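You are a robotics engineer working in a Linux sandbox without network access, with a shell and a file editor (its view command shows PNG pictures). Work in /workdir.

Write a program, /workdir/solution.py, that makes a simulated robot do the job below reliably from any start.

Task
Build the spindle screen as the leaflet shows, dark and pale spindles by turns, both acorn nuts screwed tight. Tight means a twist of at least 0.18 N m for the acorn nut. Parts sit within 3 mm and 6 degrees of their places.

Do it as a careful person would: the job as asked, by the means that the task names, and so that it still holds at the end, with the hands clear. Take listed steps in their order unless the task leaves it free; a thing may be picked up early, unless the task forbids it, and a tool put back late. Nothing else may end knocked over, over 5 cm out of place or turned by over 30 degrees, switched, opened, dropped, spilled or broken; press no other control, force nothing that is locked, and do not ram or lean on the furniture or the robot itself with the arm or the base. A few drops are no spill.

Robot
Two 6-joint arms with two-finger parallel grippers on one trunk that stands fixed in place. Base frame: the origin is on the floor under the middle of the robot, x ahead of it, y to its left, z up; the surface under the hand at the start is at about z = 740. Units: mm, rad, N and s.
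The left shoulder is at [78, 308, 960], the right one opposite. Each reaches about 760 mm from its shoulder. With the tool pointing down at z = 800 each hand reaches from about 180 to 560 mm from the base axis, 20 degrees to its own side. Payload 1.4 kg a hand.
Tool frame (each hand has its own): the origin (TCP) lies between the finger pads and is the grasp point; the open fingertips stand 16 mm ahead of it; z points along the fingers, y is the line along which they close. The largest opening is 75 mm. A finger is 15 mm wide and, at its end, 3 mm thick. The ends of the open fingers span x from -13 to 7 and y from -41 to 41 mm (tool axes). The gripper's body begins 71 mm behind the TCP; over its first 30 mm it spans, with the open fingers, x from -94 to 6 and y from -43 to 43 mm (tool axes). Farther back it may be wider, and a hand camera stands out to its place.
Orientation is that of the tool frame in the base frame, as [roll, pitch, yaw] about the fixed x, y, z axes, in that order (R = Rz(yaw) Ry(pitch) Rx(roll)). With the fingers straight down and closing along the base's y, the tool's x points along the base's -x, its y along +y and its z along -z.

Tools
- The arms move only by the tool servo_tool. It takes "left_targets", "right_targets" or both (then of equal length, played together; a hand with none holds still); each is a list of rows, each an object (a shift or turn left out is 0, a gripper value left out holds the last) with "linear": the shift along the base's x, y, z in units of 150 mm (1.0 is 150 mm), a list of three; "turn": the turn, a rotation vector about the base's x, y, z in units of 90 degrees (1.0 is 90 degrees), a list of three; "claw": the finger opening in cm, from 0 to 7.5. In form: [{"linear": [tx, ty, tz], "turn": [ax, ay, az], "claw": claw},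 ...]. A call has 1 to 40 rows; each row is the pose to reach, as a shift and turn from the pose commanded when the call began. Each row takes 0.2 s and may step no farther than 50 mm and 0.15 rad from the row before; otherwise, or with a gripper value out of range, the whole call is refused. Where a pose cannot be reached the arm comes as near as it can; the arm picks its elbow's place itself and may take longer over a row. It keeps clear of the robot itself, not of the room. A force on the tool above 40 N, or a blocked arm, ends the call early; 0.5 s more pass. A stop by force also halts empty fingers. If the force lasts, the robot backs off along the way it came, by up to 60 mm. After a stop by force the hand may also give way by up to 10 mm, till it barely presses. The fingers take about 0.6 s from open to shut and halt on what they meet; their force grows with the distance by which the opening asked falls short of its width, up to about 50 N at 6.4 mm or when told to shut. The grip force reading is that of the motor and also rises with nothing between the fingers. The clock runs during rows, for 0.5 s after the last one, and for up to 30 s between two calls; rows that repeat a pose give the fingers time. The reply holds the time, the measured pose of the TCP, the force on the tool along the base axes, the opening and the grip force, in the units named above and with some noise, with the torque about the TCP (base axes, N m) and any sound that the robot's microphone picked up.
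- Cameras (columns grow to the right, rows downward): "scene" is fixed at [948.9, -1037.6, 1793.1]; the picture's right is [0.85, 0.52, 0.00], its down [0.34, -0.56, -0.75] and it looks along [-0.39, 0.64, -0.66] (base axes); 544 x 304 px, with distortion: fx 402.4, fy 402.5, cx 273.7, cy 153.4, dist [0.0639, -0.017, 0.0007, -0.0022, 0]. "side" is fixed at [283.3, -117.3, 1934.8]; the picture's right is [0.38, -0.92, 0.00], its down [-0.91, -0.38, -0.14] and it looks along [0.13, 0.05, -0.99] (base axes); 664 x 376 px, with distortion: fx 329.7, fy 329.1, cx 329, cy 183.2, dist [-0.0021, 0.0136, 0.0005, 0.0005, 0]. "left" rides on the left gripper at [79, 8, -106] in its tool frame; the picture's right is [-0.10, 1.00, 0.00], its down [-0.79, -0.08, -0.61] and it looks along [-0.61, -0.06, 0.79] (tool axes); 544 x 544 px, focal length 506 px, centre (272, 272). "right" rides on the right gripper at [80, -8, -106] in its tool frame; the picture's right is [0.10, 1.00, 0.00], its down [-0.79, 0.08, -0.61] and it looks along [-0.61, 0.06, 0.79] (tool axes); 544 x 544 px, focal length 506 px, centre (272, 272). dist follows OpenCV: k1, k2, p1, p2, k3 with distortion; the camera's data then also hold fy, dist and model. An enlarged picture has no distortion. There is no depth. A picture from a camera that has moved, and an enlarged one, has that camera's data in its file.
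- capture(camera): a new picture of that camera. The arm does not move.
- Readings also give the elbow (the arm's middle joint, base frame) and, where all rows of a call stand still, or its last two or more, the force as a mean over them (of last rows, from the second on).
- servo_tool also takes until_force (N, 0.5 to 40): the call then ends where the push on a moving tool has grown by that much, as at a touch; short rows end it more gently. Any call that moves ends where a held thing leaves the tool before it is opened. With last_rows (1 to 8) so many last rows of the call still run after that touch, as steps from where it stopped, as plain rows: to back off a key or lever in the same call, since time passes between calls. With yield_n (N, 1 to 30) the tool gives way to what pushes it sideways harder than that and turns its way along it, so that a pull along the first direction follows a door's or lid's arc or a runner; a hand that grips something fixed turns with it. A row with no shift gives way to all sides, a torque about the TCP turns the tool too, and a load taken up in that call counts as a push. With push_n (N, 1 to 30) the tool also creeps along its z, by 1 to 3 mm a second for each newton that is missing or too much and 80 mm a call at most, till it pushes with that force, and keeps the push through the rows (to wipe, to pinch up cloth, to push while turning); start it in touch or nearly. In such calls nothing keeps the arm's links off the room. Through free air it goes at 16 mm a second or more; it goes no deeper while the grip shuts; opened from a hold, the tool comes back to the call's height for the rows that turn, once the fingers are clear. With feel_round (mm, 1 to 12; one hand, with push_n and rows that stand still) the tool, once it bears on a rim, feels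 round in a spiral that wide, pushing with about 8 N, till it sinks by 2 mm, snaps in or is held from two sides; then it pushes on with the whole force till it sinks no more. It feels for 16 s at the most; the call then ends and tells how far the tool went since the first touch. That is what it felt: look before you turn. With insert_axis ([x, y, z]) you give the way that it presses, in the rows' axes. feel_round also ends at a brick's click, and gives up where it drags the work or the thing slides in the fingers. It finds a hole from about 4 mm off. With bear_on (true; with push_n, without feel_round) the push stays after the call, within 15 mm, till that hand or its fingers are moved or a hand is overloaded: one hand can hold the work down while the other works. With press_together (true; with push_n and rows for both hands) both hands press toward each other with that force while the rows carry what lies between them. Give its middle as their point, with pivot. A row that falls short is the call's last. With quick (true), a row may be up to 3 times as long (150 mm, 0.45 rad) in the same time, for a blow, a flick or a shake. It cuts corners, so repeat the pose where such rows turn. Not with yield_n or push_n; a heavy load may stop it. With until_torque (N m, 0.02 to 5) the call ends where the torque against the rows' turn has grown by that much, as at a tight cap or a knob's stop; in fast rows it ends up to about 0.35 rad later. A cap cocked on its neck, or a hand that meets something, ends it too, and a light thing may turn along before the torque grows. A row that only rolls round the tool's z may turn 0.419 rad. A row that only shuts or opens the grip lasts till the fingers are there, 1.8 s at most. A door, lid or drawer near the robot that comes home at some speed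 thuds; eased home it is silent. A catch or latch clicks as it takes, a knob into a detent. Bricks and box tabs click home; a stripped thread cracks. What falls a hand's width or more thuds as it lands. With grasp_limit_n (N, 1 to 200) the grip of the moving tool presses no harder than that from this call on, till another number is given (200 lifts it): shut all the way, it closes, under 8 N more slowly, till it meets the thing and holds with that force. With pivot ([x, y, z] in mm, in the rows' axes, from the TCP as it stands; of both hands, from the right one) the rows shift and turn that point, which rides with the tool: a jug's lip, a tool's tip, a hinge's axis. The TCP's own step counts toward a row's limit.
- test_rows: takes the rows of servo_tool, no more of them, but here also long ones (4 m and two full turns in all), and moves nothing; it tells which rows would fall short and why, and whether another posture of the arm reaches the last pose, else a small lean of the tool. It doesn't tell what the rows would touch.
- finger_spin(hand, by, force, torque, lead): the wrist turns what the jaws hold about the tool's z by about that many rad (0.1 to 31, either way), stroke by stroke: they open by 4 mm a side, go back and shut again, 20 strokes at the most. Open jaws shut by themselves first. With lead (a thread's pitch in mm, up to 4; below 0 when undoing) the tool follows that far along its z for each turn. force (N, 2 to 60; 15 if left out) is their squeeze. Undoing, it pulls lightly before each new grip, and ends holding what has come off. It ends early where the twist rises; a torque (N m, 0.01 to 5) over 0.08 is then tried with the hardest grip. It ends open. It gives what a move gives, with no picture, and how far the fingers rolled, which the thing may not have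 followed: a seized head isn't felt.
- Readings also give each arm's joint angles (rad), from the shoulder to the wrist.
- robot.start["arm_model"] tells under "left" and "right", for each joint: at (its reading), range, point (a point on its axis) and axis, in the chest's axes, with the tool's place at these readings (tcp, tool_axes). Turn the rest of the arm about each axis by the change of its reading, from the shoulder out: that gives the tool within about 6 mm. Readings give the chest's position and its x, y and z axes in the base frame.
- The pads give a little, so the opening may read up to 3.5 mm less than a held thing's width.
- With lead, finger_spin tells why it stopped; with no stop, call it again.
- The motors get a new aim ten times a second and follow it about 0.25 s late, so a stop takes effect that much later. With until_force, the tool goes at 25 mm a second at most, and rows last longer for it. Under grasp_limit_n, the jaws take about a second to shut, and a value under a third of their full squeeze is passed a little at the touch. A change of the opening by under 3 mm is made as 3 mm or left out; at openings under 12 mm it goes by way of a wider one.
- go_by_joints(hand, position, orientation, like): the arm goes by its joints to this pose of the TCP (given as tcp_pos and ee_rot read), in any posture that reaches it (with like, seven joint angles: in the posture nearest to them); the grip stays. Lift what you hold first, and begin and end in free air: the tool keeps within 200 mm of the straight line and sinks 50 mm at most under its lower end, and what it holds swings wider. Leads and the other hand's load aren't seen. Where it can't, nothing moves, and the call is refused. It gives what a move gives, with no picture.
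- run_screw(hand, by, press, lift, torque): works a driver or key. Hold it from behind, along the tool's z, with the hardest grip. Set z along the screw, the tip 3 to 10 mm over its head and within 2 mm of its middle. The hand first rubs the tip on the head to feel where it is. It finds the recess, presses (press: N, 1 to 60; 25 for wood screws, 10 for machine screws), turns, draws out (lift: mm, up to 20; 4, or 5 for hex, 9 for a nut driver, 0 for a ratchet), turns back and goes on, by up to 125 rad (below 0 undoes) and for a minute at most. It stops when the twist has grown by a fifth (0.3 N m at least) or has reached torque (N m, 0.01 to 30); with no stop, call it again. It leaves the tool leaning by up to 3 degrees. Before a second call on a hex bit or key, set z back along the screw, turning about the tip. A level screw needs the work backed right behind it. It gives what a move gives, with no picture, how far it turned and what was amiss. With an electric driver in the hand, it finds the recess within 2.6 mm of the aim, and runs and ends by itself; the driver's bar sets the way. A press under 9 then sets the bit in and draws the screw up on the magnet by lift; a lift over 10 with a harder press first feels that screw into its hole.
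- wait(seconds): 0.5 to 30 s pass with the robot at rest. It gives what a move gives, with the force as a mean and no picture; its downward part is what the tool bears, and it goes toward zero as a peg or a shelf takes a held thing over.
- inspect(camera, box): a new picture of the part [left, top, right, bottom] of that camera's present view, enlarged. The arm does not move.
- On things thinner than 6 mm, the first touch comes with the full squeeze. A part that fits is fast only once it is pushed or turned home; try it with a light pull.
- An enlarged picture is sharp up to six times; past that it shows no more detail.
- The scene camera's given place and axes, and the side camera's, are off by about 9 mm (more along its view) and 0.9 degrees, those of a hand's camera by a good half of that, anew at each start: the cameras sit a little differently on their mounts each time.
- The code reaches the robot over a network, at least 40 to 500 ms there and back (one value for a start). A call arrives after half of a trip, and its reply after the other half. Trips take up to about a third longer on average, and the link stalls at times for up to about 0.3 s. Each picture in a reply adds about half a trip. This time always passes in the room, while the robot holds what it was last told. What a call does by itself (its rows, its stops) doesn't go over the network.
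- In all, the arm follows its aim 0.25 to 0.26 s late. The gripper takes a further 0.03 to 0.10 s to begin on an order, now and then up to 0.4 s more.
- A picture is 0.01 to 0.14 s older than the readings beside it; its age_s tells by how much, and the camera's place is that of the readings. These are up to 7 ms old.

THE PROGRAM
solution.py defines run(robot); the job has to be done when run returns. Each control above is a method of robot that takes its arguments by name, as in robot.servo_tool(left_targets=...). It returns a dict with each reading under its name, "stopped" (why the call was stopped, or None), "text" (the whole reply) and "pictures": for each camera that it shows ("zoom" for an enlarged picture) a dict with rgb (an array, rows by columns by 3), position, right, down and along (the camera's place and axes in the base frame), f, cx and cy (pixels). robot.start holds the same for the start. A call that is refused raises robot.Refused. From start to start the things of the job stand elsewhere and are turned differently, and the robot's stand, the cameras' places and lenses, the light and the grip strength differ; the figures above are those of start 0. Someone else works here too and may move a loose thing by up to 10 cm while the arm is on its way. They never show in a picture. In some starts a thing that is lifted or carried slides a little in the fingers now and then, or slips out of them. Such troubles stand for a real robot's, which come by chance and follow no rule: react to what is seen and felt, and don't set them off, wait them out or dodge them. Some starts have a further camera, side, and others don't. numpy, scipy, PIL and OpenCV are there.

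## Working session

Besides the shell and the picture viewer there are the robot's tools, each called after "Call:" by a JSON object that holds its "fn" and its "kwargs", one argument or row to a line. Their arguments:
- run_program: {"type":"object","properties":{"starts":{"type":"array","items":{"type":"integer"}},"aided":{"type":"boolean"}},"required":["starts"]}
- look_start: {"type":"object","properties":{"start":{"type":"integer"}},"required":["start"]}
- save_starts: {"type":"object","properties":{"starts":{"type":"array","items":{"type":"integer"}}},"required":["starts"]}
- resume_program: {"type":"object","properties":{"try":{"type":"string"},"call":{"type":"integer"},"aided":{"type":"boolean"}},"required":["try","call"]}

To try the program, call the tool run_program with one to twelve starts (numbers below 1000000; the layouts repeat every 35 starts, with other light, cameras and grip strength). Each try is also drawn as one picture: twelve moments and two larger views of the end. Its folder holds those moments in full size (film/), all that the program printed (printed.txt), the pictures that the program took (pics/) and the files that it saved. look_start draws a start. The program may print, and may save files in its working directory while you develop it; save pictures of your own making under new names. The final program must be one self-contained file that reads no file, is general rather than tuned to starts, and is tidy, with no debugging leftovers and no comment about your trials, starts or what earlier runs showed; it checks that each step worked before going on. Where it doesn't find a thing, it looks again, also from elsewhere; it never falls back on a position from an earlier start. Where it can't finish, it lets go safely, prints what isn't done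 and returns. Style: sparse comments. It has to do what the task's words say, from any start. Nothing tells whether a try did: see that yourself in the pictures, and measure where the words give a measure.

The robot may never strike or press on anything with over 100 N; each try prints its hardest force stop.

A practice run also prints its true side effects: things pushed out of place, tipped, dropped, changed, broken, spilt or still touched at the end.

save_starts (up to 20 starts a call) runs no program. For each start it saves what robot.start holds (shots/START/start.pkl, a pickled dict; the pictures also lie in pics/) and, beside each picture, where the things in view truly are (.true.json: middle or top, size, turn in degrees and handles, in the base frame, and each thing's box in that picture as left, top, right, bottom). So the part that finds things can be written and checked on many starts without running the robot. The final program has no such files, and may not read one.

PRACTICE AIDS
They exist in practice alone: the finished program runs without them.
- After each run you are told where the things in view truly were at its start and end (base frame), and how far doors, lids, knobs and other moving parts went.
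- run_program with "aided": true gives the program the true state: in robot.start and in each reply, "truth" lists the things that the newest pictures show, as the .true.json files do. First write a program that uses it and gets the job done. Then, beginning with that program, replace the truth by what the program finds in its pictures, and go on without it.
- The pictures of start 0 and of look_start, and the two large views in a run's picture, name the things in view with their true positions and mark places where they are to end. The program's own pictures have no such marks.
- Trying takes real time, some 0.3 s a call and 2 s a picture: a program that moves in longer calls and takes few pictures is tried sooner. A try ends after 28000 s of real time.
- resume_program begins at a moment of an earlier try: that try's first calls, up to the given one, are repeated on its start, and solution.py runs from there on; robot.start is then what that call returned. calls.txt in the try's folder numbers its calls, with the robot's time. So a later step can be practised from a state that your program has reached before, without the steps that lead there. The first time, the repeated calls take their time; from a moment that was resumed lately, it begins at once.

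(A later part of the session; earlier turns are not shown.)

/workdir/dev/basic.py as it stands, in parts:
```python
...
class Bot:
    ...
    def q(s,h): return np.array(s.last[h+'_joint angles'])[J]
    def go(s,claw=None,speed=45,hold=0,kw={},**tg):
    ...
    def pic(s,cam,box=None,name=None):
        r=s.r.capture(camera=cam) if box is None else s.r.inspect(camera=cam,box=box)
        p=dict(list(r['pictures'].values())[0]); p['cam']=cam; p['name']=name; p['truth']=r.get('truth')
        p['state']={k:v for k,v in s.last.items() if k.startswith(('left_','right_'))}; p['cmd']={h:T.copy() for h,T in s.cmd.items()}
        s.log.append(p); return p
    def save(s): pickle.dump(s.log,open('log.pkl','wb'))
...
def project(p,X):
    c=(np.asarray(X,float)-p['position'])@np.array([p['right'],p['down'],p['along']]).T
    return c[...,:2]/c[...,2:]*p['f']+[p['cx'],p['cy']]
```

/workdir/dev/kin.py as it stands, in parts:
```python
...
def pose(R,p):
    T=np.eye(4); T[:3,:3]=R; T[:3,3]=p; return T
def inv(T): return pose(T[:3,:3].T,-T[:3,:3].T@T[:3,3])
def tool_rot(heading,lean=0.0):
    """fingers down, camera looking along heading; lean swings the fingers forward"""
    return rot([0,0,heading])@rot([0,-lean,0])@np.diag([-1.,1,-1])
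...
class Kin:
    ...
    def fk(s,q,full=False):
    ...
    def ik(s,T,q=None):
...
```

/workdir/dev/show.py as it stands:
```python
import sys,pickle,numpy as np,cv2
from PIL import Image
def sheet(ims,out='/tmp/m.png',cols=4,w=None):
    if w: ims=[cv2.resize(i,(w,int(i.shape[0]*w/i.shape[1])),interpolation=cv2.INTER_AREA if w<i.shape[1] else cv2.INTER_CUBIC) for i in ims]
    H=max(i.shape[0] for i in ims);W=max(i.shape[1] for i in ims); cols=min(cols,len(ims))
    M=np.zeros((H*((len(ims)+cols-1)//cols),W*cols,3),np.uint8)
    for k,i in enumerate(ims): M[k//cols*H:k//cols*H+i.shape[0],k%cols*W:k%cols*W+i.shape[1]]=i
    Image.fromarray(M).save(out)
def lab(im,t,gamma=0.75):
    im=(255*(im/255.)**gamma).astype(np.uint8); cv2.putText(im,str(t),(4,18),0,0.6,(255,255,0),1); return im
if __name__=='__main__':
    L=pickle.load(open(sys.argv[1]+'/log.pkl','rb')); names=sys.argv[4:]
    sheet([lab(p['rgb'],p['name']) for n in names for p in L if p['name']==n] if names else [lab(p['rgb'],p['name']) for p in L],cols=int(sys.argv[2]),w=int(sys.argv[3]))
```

Call:
{"fn": "run_program", "kwargs": {
  "starts": [11],
  "aided": true
}}

```text
start 11: the program ran to its end; ended at 24 s after 25 calls; force stops 0; side effects: none; picture: runs/009_start11/film.png
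truly, at the start (base frame, mm): screen plinth middle [509.0, -23.0, 843.0], turned -92.0 degrees; bobbin spindle middle [488.0, -289.0, 789.0], turned -102.0 degrees; ball spindle middle [387.0, 366.0, 789.0], turned -106.0 degrees; bobbin spindle middle [477.0, -338.0, 789.0], turned -102.0 degrees; ball spindle middle [402.0, 413.0, 789.0], turned -106.0 degrees; ball spindle middle [373.0, 318.0, 789.0], turned -106.0 degrees; bobbin spindle middle [466.0, -387.0, 789.0], turned -102.0 degrees; ball spindle middle [359.0, 270.0, 789.0], turned -106.0 degrees; bobbin spindle middle [456.0, -436.0, 789.0], turned -102.0 degrees; ball spindle middle [447.0, 374.0, 789.0], turned -106.0 degrees; ball spindle middle [433.0, 326.0, 789.0], turned -106.0 degrees; bobbin spindle middle [526.0, -374.0, 789.0], turned -102.0 degrees; ball spindle middle [419.0, 278.0, 789.0], turned -106.0 degrees; bobbin spindle middle [515.0, -423.0, 789.0], turned -102.0 degrees; pierced rail middle [279.0, -60.0, 751.0], turned -78.0 degrees; inlaid rail middle [180.0, -16.0, 751.0], turned 93.0 degrees
truly, at the end (base frame, mm): screen plinth middle [401.0, -12.0, 843.0], turned -91.0 degrees; bobbin spindle middle [488.0, -289.0, 789.0], turned -102.0 degrees; ball spindle middle [387.0, 366.0, 789.0], turned -106.0 degrees; bobbin spindle middle [477.0, -338.0, 789.0], turned -102.0 degrees; ball spindle middle [402.0, 413.0, 789.0], turned -106.0 degrees; ball spindle middle [373.0, 318.0, 789.0], turned -106.0 degrees; bobbin spindle middle [466.0, -387.0, 789.0], turned -102.0 degrees; ball spindle middle [359.0, 270.0, 789.0], turned -106.0 degrees; bobbin spindle middle [456.0, -436.0, 789.0], turned -102.0 degrees; ball spindle middle [447.0, 374.0, 789.0], turned -106.0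 degrees; ball spindle middle [433.0, 326.0, 789.0], turned -106.0 degrees; bobbin spindle middle [526.0, -374.0, 789.0], turned -102.0 degrees; ball spindle middle [419.0, 278.0, 789.0], turned -106.0 degrees; bobbin spindle middle [515.0, -423.0, 789.0], turned -102.0 degrees; pierced rail middle [279.0, -60.0, 751.0], turned -78.0 degrees; inlaid rail middle [180.0, -16.0, 751.0], turned 93.0 degrees
at [([527.9, 143.7, 819.2], [-7.7, 2.3, 5.1], 75.0), ([509.8, -190.6, 812.3], [-4.5, -0.7, 1.2], 75.0)]
shut [([521.0, 142.3, 813.6], [0.7, -6.8, 1.5], 40.5), ([510.9, -187.9, 813.4], [0.5, 0.5, 2.4], 9.6)]
815 [([520.7, 142.2, 814.8], [5.7, -5.5, -4.4], 40.5), ([510.7, -187.6, 815.3], [0.0, 0.4, -5.6], 9.6)]
820 [([517.3, 143.3, 816.2], [2.1, -3.3, -6.4], 40.5), ([507.6, -187.7, 817.7], [0.9, 0.5, -6.2], 9.6)]
825 [([513.0, 144.2, 817.7], [1.7, -2.6, -7.1], 40.5), ([503.4, -187.6, 820.5], [0.5, 1.7, -6.7], 9.6)]
830 [([509.6, 144.7, 819.0], [0.2, -2.1, -9.6], 40.5), ([500.3, -187.2, 822.8], [0.7, 1.8, -7.4], 9.6)]
835 [([507.4, 145.3, 822.0], [-1.1, -2.8, -10.4], 40.5), ([498.2, -186.8, 826.0], [1.9, 3.3, -6.4], 9.6)]
-10 [([490.7, 146.8, 821.0], [4.5, -3.9, -7.3], 40.5), ([482.5, -185.5, 826.5], [6.0, 2.5, -6.1], 9.6)]
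-25 [([474.8, 145.2, 820.5], [4.9, -4.3, -8.1], 40.5), ([466.0, -187.1, 825.9], [5.7, 2.4, -5.4], 9.6)]
-50 [([449.5, 147.5, 821.4], [5.3, -4.7, -8.6], 40.5), ([441.8, -185.3, 825.6], [4.0, 3.7, -4.1], 9.6)]
-90 [([413.1, 147.8, 825.2], [4.7, -4.7, -6.9], 40.5), ([404.2, -185.0, 828.7], [4.9, 4.1, -4.6], 9.6)]
down [([428.0, 143.9, 813.9], [-3.3, -1.9, 8.5], 40.5), ([412.9, -185.6, 814.9], [-12.4, -3.8, 20.3], 9.6)]
```

```bash
cd /workdir && python3 dev/show.py runs/009_start11 4 400 l0 l1 l2 l3 r0 r1 r2 s3
```

```text
(no output)
```

View /tmp/m.png

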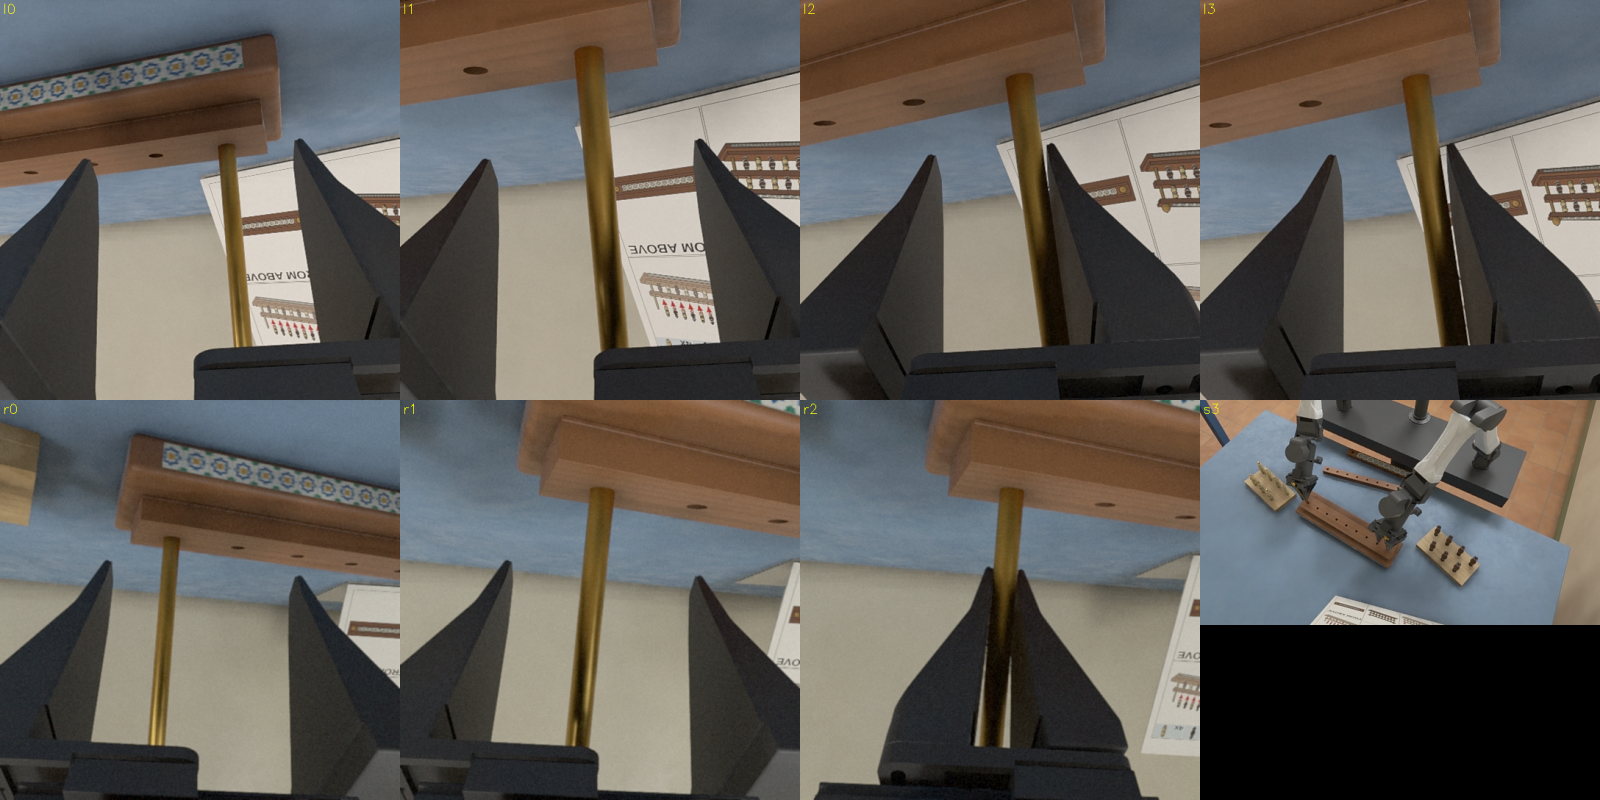

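```bash
cd /workdir && df -h . | tail -1 && cat > solution.py <<'E'
import sys; sys.path.insert(0,'/workdir/dev')
from basic import *
def run(robot):
    b=Bot(robot); out=[]
    for h,s in(('left',1),('right',-1)):
        K=b.kin[h]
        T=pose(tool_rot(-s*0.5,0.5),[415,s*60,1010])
        b.go(hold=2,**{h:T}); qc=K.ik(T,b.q(h))[0]; out.append((h,'go',qc.copy(),b.q(h),b.last['time'],b.last[h+'_wrist_force']))
        st=np.radians([.05,.1,.1,.15,.15,.15])*np.array([1,1,-1,1,1,1])
        for tag,seq,hold in(('fine',[1]*8+[-1]*14+[0]*4+[1]*10,0),('coarse',[-3]*5+[0,0]+[3]*5+[0,0]+[-10,0,0,10,0,0,-30,0,0,30,0,0],0),('hold',[-3]*4+[3]*4+[-10,10],3)):
            for k in seq:
                qc=qc+k*st; b.go(hold=hold,**{h:K.fk(qc)@inv(K.fk(K.ik(T,qc)[0]))@T}); out.append((h,tag,qc.copy(),b.q(h),b.last['time'],b.last[h+'_wrist_force']))
        b.go(**{h:pose(tool_rot(0,0.3),[330,s*400,1000])})
    pickle.dump(out,open('out.pkl','wb'))
E
```

```text
/dev/vda        252G  2.1G   80G   3% /
```

Call:
{"fn": "run_program", "kwargs": {
  "starts": [12]
}}

```text
start 12: the program ran to its end; ended at 133 s after 148 calls; force stops 0; side effects: none; picture: runs/010_start12/film.png
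truly, at the start (base frame, mm): screen plinth middle [470.0, -32.0, 843.0], turned -86.0 degrees; bobbin spindle middle [440.0, -338.0, 789.0], turned -90.0 degrees; ball spindle middle [349.0, 348.0, 789.0], turned -67.0 degrees; bobbin spindle middle [440.0, -388.0, 789.0], turned -90.0 degrees; ball spindle middle [329.0, 394.0, 789.0], turned -67.0 degrees; ball spindle middle [369.0, 302.0, 789.0], turned -67.0 degrees; bobbin spindle middle [441.0, -438.0, 789.0], turned -90.0 degrees; ball spindle middle [388.0, 256.0, 789.0], turned -67.0 degrees; bobbin spindle middle [441.0, -488.0, 789.0], turned -90.0 degrees; ball spindle middle [390.0, 393.0, 789.0], turned -67.0 degrees; ball spindle middle [409.0, 347.0, 789.0], turned -67.0 degrees; bobbin spindle middle [495.0, -413.0, 789.0], turned -90.0 degrees; ball spindle middle [429.0, 301.0, 789.0], turned -67.0 degrees; bobbin spindle middle [496.0, -463.0, 789.0], turned -90.0 degrees; pierced rail middle [346.0, -68.0, 751.0], turned -90.0 degrees; inlaid rail middle [288.0, -70.0, 751.0], turned -88.0 degrees
truly, at the end (base frame, mm): screen plinth middle [470.0, -32.0, 843.0], turned -86.0 degrees; bobbin spindle middle [440.0, -338.0, 789.0], turned -90.0 degrees; ball spindle middle [349.0, 348.0, 789.0], turned -67.0 degrees; bobbin spindle middle [440.0, -388.0, 789.0], turned -90.0 degrees; ball spindle middle [329.0, 394.0, 789.0], turned -67.0 degrees; ball spindle middle [369.0, 302.0, 789.0], turned -67.0 degrees; bobbin spindle middle [441.0, -438.0, 789.0], turned -90.0 degrees; ball spindle middle [388.0, 256.0, 789.0], turned -67.0 degrees; bobbin spindle middle [441.0, -488.0, 789.0], turned -90.0 degrees; ball spindle middle [390.0, 393.0, 789.0], turned -67.0 degrees; ball spindle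 middle [409.0, 347.0, 789.0], turned -67.0 degrees; bobbin spindle middle [495.0, -413.0, 789.0], turned -90.0 degrees; ball spindle middle [429.0, 301.0, 789.0], turned -67.0 degrees; bobbin spindle middle [496.0, -463.0, 789.0], turned -90.0 degrees; pierced rail middle [346.0, -68.0, 751.0], turned -90.0 degrees; inlaid rail middle [288.0, -70.0, 751.0], turned -88.0 degrees
```

```bash
cd /workdir && python3 -c "
import pickle,numpy as np,matplotlib; matplotlib.use('Agg'); import matplotlib.pyplot as plt
o=pickle.load(open('runs/010_start12/out.pkl','rb'))
fig,ax=plt.subplots(6,2,figsize=(16,12))
for c,h in enumerate(('left','right')):
    r=[x for x in o if x[0]==h]; qc=np.degrees([x[2] for x in r]); q=np.degrees([x[3] for x in r])
    for j in range(6):
        ax[j,c].plot(np.clip(qc[:,j]-qc[0,j],-2,1.6),'.-'); ax[j,c].plot(np.clip(q[:,j]-qc[0,j],-2,1.6),'.-'); ax[j,c].plot(qc[:,j]-q[:,j],'g'); ax[j,c].grid()
plt.tight_layout(); plt.savefig('/tmp/m.png',dpi=90)
" 2>&1 | tail -3
```

```text
    import pickle,numpy as np,matplotlib; matplotlib.use('Agg'); import matplotlib.pyplot as plt
    ^^^^^^^^^^^^^^^^^^^^^^^^^^^^^^^^^^^^
ModuleNotFoundError: No module named 'matplotlib'
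```

```bash
cd /workdir && cat >> dev/show.py <<'E'
def plot(series,w=800,h=190,lo=None,hi=None,grid=None,title=''):
    im=np.full((h,w,3),255,np.uint8); al=np.concatenate([np.asarray(s,float) for s in series])
    lo=np.nanmin(al) if lo is None else lo; hi=np.nanmax(al) if hi is None else hi
    Y=lambda v:int(np.clip((hi-v)/(hi-lo+1e-9)*(h-6)+3,0,h-1))
    if grid:
        for g in np.arange(np.ceil(lo/grid),hi/grid+1e-6): cv2.line(im,(0,Y(g*grid)),(w,Y(g*grid)),(120,120,120) if g==0 else (215,215,215))
    for s,c in zip(series,[(0,0,255),(255,0,0),(0,160,0),(200,0,200),(0,170,170),(0,0,0)]):
        P=[(int(4+i*(w-8)/max(len(s)-1,1)),Y(v)) for i,v in enumerate(s)]
        for a,b in zip(P,P[1:]): cv2.line(im,a,b,c,1,cv2.LINE_AA)
        if len(P)<150:
            for a in P: cv2.circle(im,a,2,c,-1)
    cv2.putText(im,str(title),(4,14),0,0.5,(0,0,0),1); im[-1]=0; im[:,-1]=0; return im
E
python3 -c "
import sys; sys.path.insert(0,'dev'); from show import *
o=pickle.load(open('runs/010_start12/out.pkl','rb')); ims=[]
for j in range(6):
  for c,h in enumerate(('left','right')):
    r=[x for x in o if x[0]==h]; qc=np.degrees([x[2] for x in r]); q=np.degrees([x[3] for x in r])
    ims.append(plot([qc[:,j]-qc[0,j],q[:,j]-qc[0,j],qc[:,j]-q[:,j]],lo=-1.6,hi=1.6,grid=.25,title=h+' j%d'%(j+1)))
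sheet(ims,cols=2)
"
```

```text
(no output)
```

View /tmp/m.png

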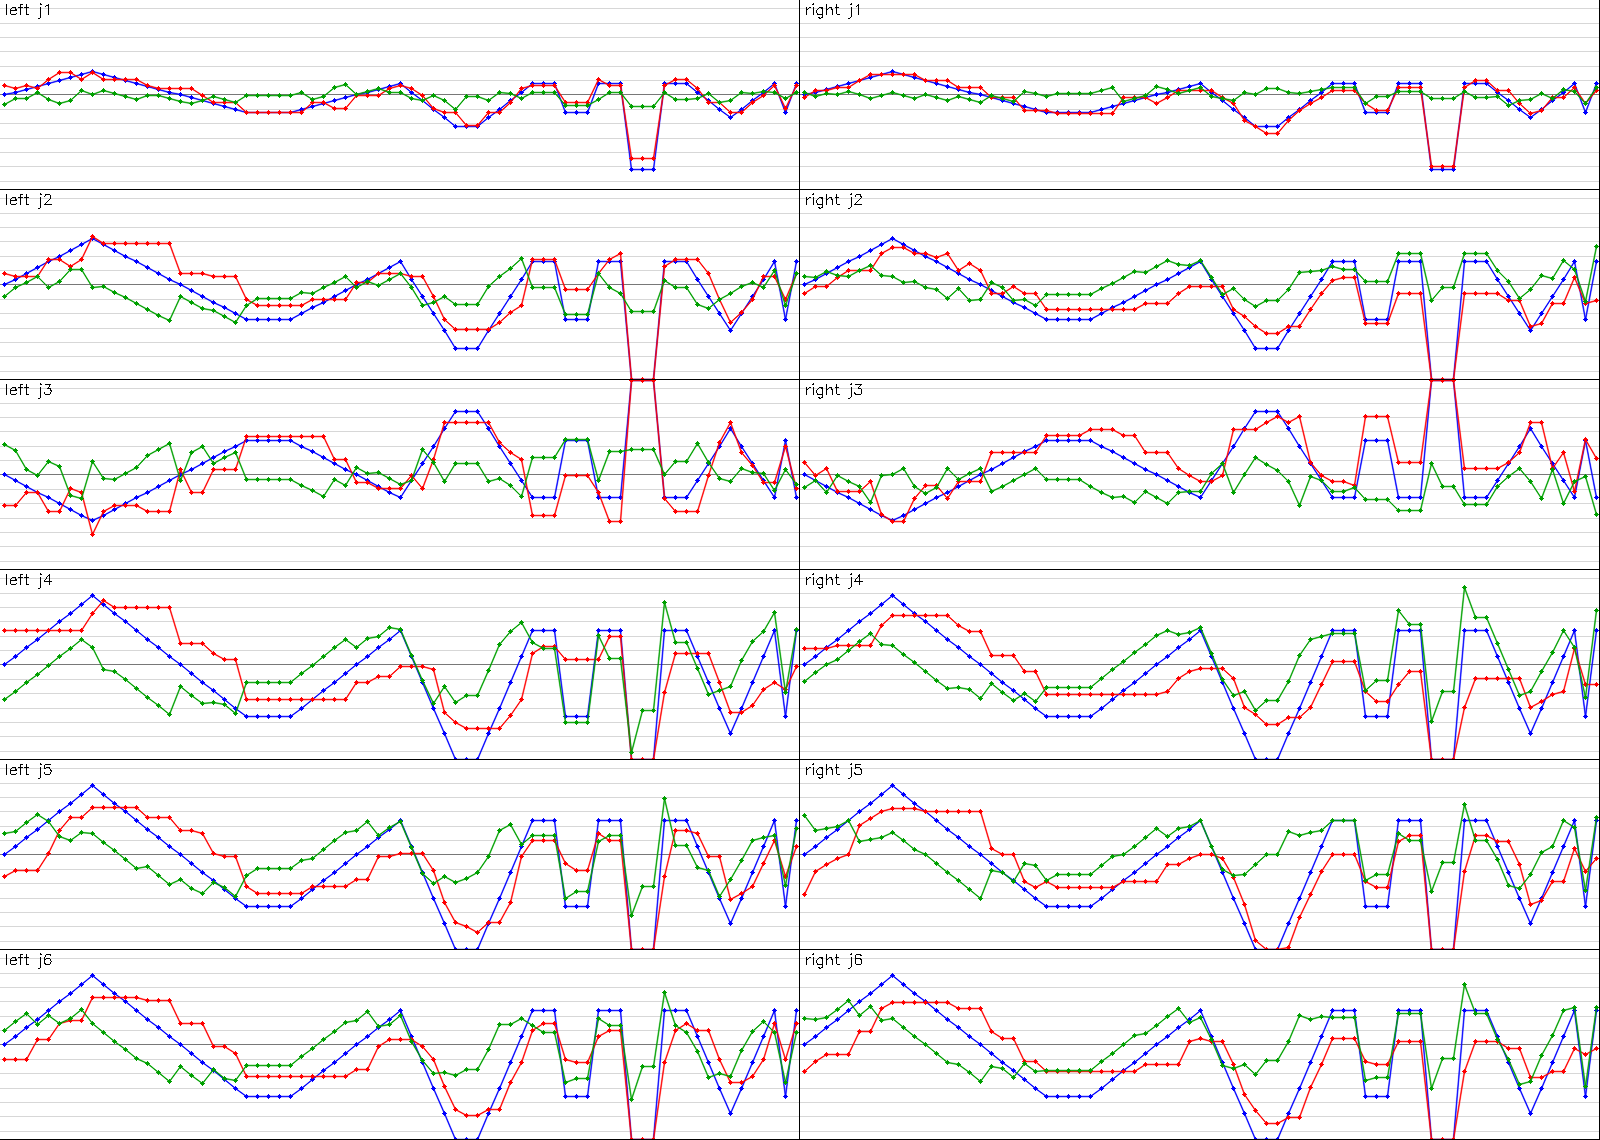

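```bash
cd /workdir && python3 -c "
import sys; sys.path.insert(0,'dev'); from show import *; from kin import *
st=pickle.load(open('shots/12/start.pkl','rb'))
o=pickle.load(open('runs/010_start12/out.pkl','rb')); ims=[]
for j in range(3):
  for c,h in enumerate(('left','right')):
    K=Kin(st,h)
    r=[x for x in o if x[0]==h]; qc=np.array([K.fk(x[2])[:3,3] for x in r]); q=np.array([K.fk(x[3])[:3,3] for x in r])
    ims.append(plot([qc[:,j]-qc[0,j],q[:,j]-qc[0,j],qc[:,j]-q[:,j]],h=280,lo=-10,hi=10,grid=1,title=h+' '+'xyz'[j]))
sheet(ims,cols=2)
print(np.diff([x[4] for x in o])[:40].round(2))
"; sed -n 1,12p runs/010_start12/calls.txt | cut -c1-400
```

```text
[0.7 0.8 0.8 0.7 0.8 0.7 0.8 0.8 0.7 0.8 0.7 0.8 0.8 0.7 0.8 1.  0.8 0.8
 0.8 0.7 0.8 0.8 0.7 0.8 0.7 0.8 0.8 0.7 0.8 0.7 0.8 0.8 0.7 0.8 0.8 0.7
 0.8 0.8 0.7 0.8]
1 3.0 s servo_tool
2 3.7 s servo_tool
3 4.5 s servo_tool
4 5.3 s servo_tool
5 6.0 s servo_tool
6 6.8 s servo_tool
7 7.5 s servo_tool
8 8.3 s servo_tool
9 9.1 s servo_tool
10 9.8 s servo_tool
11 10.6 s servo_tool
12 11.3 s servo_tool
```

View /tmp/m.png

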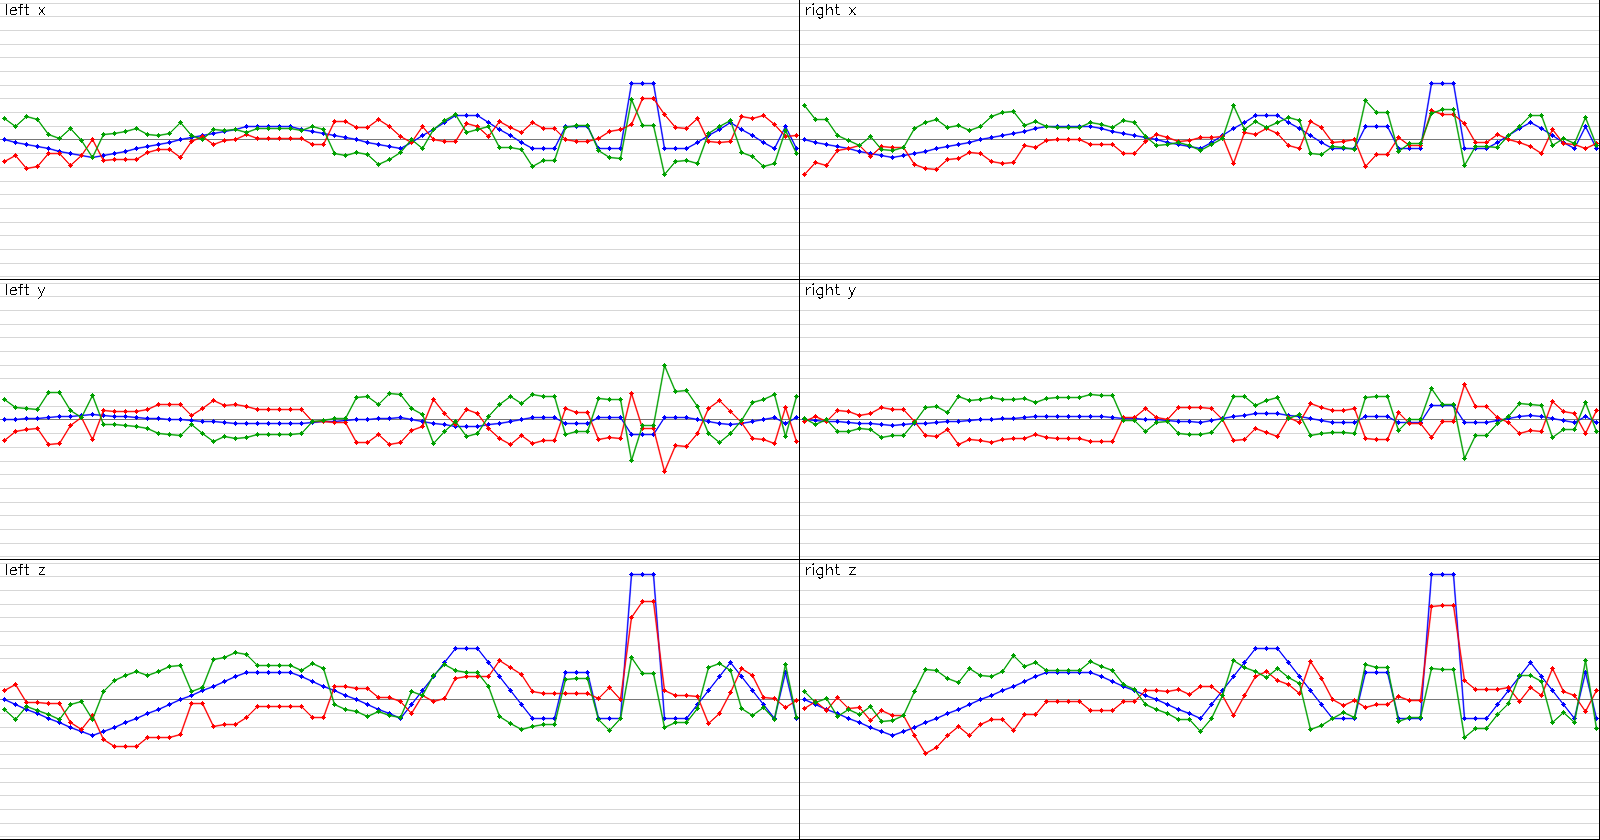

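```bash
cd /workdir && python3 -c "
import sys,pickle; sys.path.insert(0,'dev'); from kin import *
np.set_printoptions(precision=2,suppress=True,linewidth=150)
for s in (0,5):
  st=pickle.load(open('shots/%d/start.pkl'%s,'rb'))
  for h in('left','right'):
    K=Kin(st,h); T,Jc,P=K.fk(np.zeros(6),True); print(h,K.rng.T); print(np.c_[P,Jc[3:].T]); print(T[:3])
print(st.keys()); print(st['pictures']['scene'].keys()); print(st['text'][:1500])
for s in range(35):
  st=pickle.load(open('shots/%d/start.pkl'%s,'rb')); p=st['pictures']
  print(s,np.round(p['scene']['position']),round(p['scene']['f']),p['scene']['rgb'].shape[:2],np.round(p['side']['position']),np.round(st['left_tcp_pos']),np.round(st['right_tcp_pos']),round(p['left']['f']),p['left']['rgb'].shape[:2]) if s%3==0 else 0
"; python3 dev/show.py runs/006_start12 2 700 other0 other1
```

```text
left [[-2.58 -1.54  0.03 -1.54  0.03 -2.06]
 [ 3.02  2.06  3.05  1.54  3.11  2.06]]
[[  60.    300.    919.      0.      0.     -1.  ]
 [  79.97  299.94  959.9    -0.      1.      0.  ]
 [  79.98  299.93 1223.94   -0.      1.      0.  ]
 [  20.06  299.99 1468.97   -0.      1.     -0.  ]
 [ -19.45  300.04 1542.91   -1.     -0.      0.  ]
 [  20.08  264.77 1542.82   -0.      1.     -0.  ]]
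[[   1.     -0.      0.     64.11]
 [   0.      0.     -1.    133.7 ]
 [   0.      1.      0.   1542.89]]
right [[-2.58 -1.54  0.03 -1.54  0.03 -2.06]
 [ 3.02  2.06  3.05  1.54  3.11  2.06]]
[[  60.   -300.    919.      0.      0.      1.  ]
 [  79.99 -299.96  959.9     0.      1.      0.  ]
 [  79.96 -299.92 1223.89    0.      1.      0.  ]
 [  19.96 -300.   1468.93    0.      1.     -0.  ]
 [ -19.52 -300.   1542.88    1.     -0.     -0.  ]
 [  19.97 -264.66 1542.89    0.      1.     -0.  ]]
[[   1.     -0.      0.     63.94]
 [  -0.      0.      1.   -133.64]
 [  -0.     -1.      0.   1542.83]]
left [[-2.58 -1.54  0.03 -1.54  0.03 -2.06]
 [ 3.02  2.06  3.05  1.54  3.11  2.06]]
[[  59.9   300.    919.2     0.      0.     -1.  ]
 [  79.93  299.95  960.1     0.      1.      0.  ]
 [  79.89  299.93 1224.1     0.      1.     -0.  ]
 [  19.91  299.98 1469.15    0.      1.     -0.  ]
 [ -19.55  299.99 1543.19   -1.      0.      0.  ]
 [  19.94  264.72 1543.17    0.      1.      0.  ]]
[[   1.      0.     -0.     63.96]
 [  -0.     -0.     -1.    133.72]
 [  -0.      1.     -0.   1543.21]]
right [[-2.58 -1.54  0.03 -1.54  0.03 -2.06]
 [ 3.02  2.06  3.05  1.54  3.11  2.06]]
[[  59.9  -300.    919.2     0.      0.      1.  ]
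 [  79.84 -299.97  960.1     0.      1.      0.  ]
 [  79.89 -299.98 1224.07    0.      1.     -0.  ]
 [  19.88 -299.99 1469.06    0.      1.     -0.  ]
 [ -19.63 -300.02 1543.07    1.     -0.     -0.  ]
 [  19.89 -264.73 1543.01    0.      1.      0.  ]]
[[   1.      0.      0.     63.88]
 [  -0.      0.      1.   -133.73]
 [   0.     -1.      0.   1543.06]]
dict_keys(['stopped', 'text', 'time', 'left_tcp_pos', 'left_ee_rot', 'left_wrist_force', 'left_moment', 'left_opening', 'left_gripper_force', 'left_joint angles', 'left_elbow', 'right_tcp_pos', 'right_ee_rot', 'right_wrist_force', 'right_moment', 'right_opening', 'right_gripper_force', 'right_joint angles', 'right_elbow', 'chest position', 'chest axes', 'pictures', 'arm_model'])
dict_keys(['position', 'right', 'down', 'along', 'f', 'cx', 'cy', 'fy', 'dist', 'model', 'age_s', 'rgb'])
time: 0.0
left_tcp_pos: [260.3, 460.3, 965.8]
left_ee_rot: [3.138, -0.007, -3.133]
left_wrist_force: [-0.2, 0.1, 0.0]
left_moment: [-0.01, 0.03, 0.0]
left_opening: 75.0
left_gripper_force: 0.1
left_joint angles: [-0.578, 0.084, 0.0, 1.798, 1.265, 1.576, -0.569]
left_elbow: [95.0, 323.0, 1223.0]
right_tcp_pos: [259.0, -460.1, 1001.4]
right_ee_rot: [-3.133, -0.002, 3.133]
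right_wrist_force: [1.1, 0.5, -0.6]
right_moment: [0.01, 0.01, 0.01]
right_opening: 75.0
right_gripper_force: 0.1
right_joint angles: [-0.579, 0.072, 0.0, 1.667, 1.401, 1.58, -0.571]
right_elbow: [93.0, -320.9, 1222.9]
chest position: [-0.1, -0.0, 960.1]
chest axes: [[1.0, 0.0004, 0.0], [-0.0004, 1.0, 0.0], [0.0, 0.0, 1.0]]
0 [  949. -1038.  1793.] 402 (304, 544) [ 283. -117. 1935.] [288. 421. 966.] [ 341. -200.  967.] 506 (544, 544)
3 [-193.  734. 1909.] 402 (304, 544) [ 296.   34. 1893.] [341. 203. 967.] [ 286. -418.  966.] 506 (544, 544)
6 [ 670. -725. 1539.] 332 (304, 544) [ 128.  170. 2206.] [304. 138. 968.] [ 299. -148.  968.] 506 (544, 544)
9 [ -173. -1146.  2056.] 402 (304, 544) [ 263.    0. 1876.] [258. 462. 964.] [ 260. -457. 1001.] 506 (544, 544)
12 [ 362. -646. 1716.] 240 (304, 544) [ 168.   -3. 1879.] [270. 441. 963.] [ 245. -476.  966.] 506 (544, 544)
15 [ 761. -678. 1586.] 357 (304, 544) [  75.  126. 1869.] [ 252.  471. 1010.] [ 268. -451.  993.] 506 (544, 544)
18 [ 283. -622. 1668.] 288 (304, 544) [ 269.  345. 1837.] [263. 455. 966.] [ 256. -466.  987.] 506 (544, 544)
21 [ 824. -614. 1585.] 290 (304, 544) [  51. -169. 2208.] [316. 108. 967.] [ 351. -181.  967.] 506 (544, 544)
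24 [ 260.  618. 1730.] 243 (304, 544) [  62.  303. 2200.] [358. 288. 968.] [ 296. -400.  966.] 506 (544, 544)
27 [-448.  824. 1673.] 402 (304, 544) [ 275.  162. 1937.] [338. 207. 968.] [ 288. -418.  966.] 506 (544, 544)
30 [ 936. -735. 1439.] 357 (304, 544) [ 224.   16. 1882.] [282. 424. 966.] [ 233. -497.  992.] 506 (544, 544)
33 [ -36. -504. 2042.] 349 (304, 544) [ 773.  292. 1863.] [ 254.  466. 1001.] [ 312. -122.  968.] 506 (544, 544)
```

View /tmp/m.png

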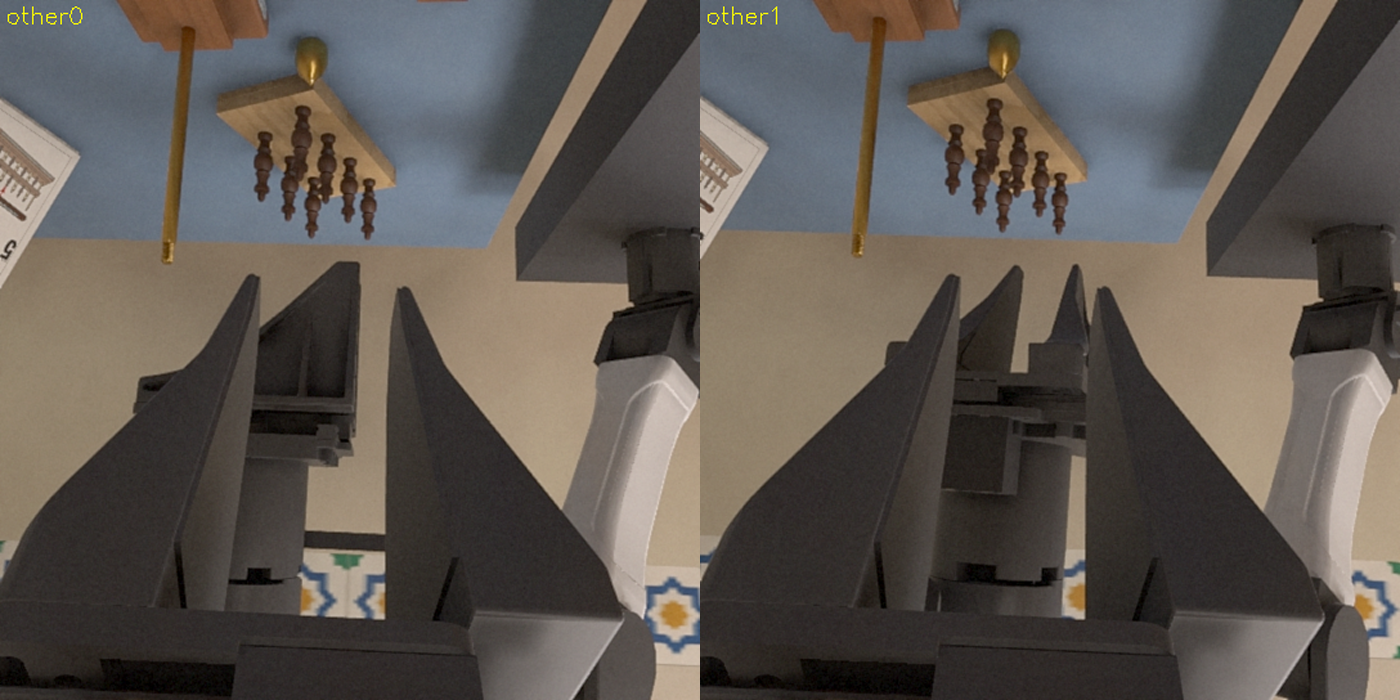

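```bash
cd /workdir && cat > solution.py <<'E'
import sys; sys.path.insert(0,'/workdir/dev')
from basic import *
def run(robot):
    b=Bot(robot); pickle.dump(robot.start,open('start.pkl','wb'))
    b.go(**{h:pose(tool_rot(0,0.35),[T[0,3],T[1,3],1010]) for h,T in b.cmd.items()})
    home={h:pose(tool_rot(s*1.1,0.2),[200,s*560,1000]) for h,s in(('left',1),('right',-1))}
    b.go(**home)
    for cam in('scene','side'):
        p=robot.start['pictures'].get(cam)
        if p is None: continue
        H,W=p['rgb'].shape[:2]
        u=project(p,[[x,y,740] for x in(130,780) for y in(-600,600)]); lo=np.clip(u.min(0),0,[W,H]); hi=np.clip(u.max(0),0,[W,H])
        b.pic(cam,[int(v) for v in(*lo,*hi)],name=cam)
    if robot.start['truth'][0]['centre'][0]==470:
        b.go(right=pose(tool_rot(1.4,1.45),[330,-160,1100]))
        for k,hd in enumerate((0,-0.8,-1.5,0.6)):
            b.go(claw=30,left=pose(tool_rot(hd,0.15),[330,100,1000]),hold=2); b.pic('right',name='other%d'%k)
            p=robot.start['pictures']['scene']; u=project(p,[330,100,1080]); b.pic('scene',[int(v) for v in(*(u-45),*(u+45))],name='so%d'%k)
        b.go(**home)
        for k,(hd,ln,X) in enumerate([(0,0.3,(350,200,880)),(0.2,0.6,(330,200,850)),(-0.3,0.8,(320,210,840))]):
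            b.go(left=pose(tool_rot(hd,ln),np.add(X,[0,0,120]))); b.go(left=pose(tool_rot(hd,ln),X),hold=2); b.pic('left',name='nut%d'%k)
    b.save()
E
```

```text
(no output)
```

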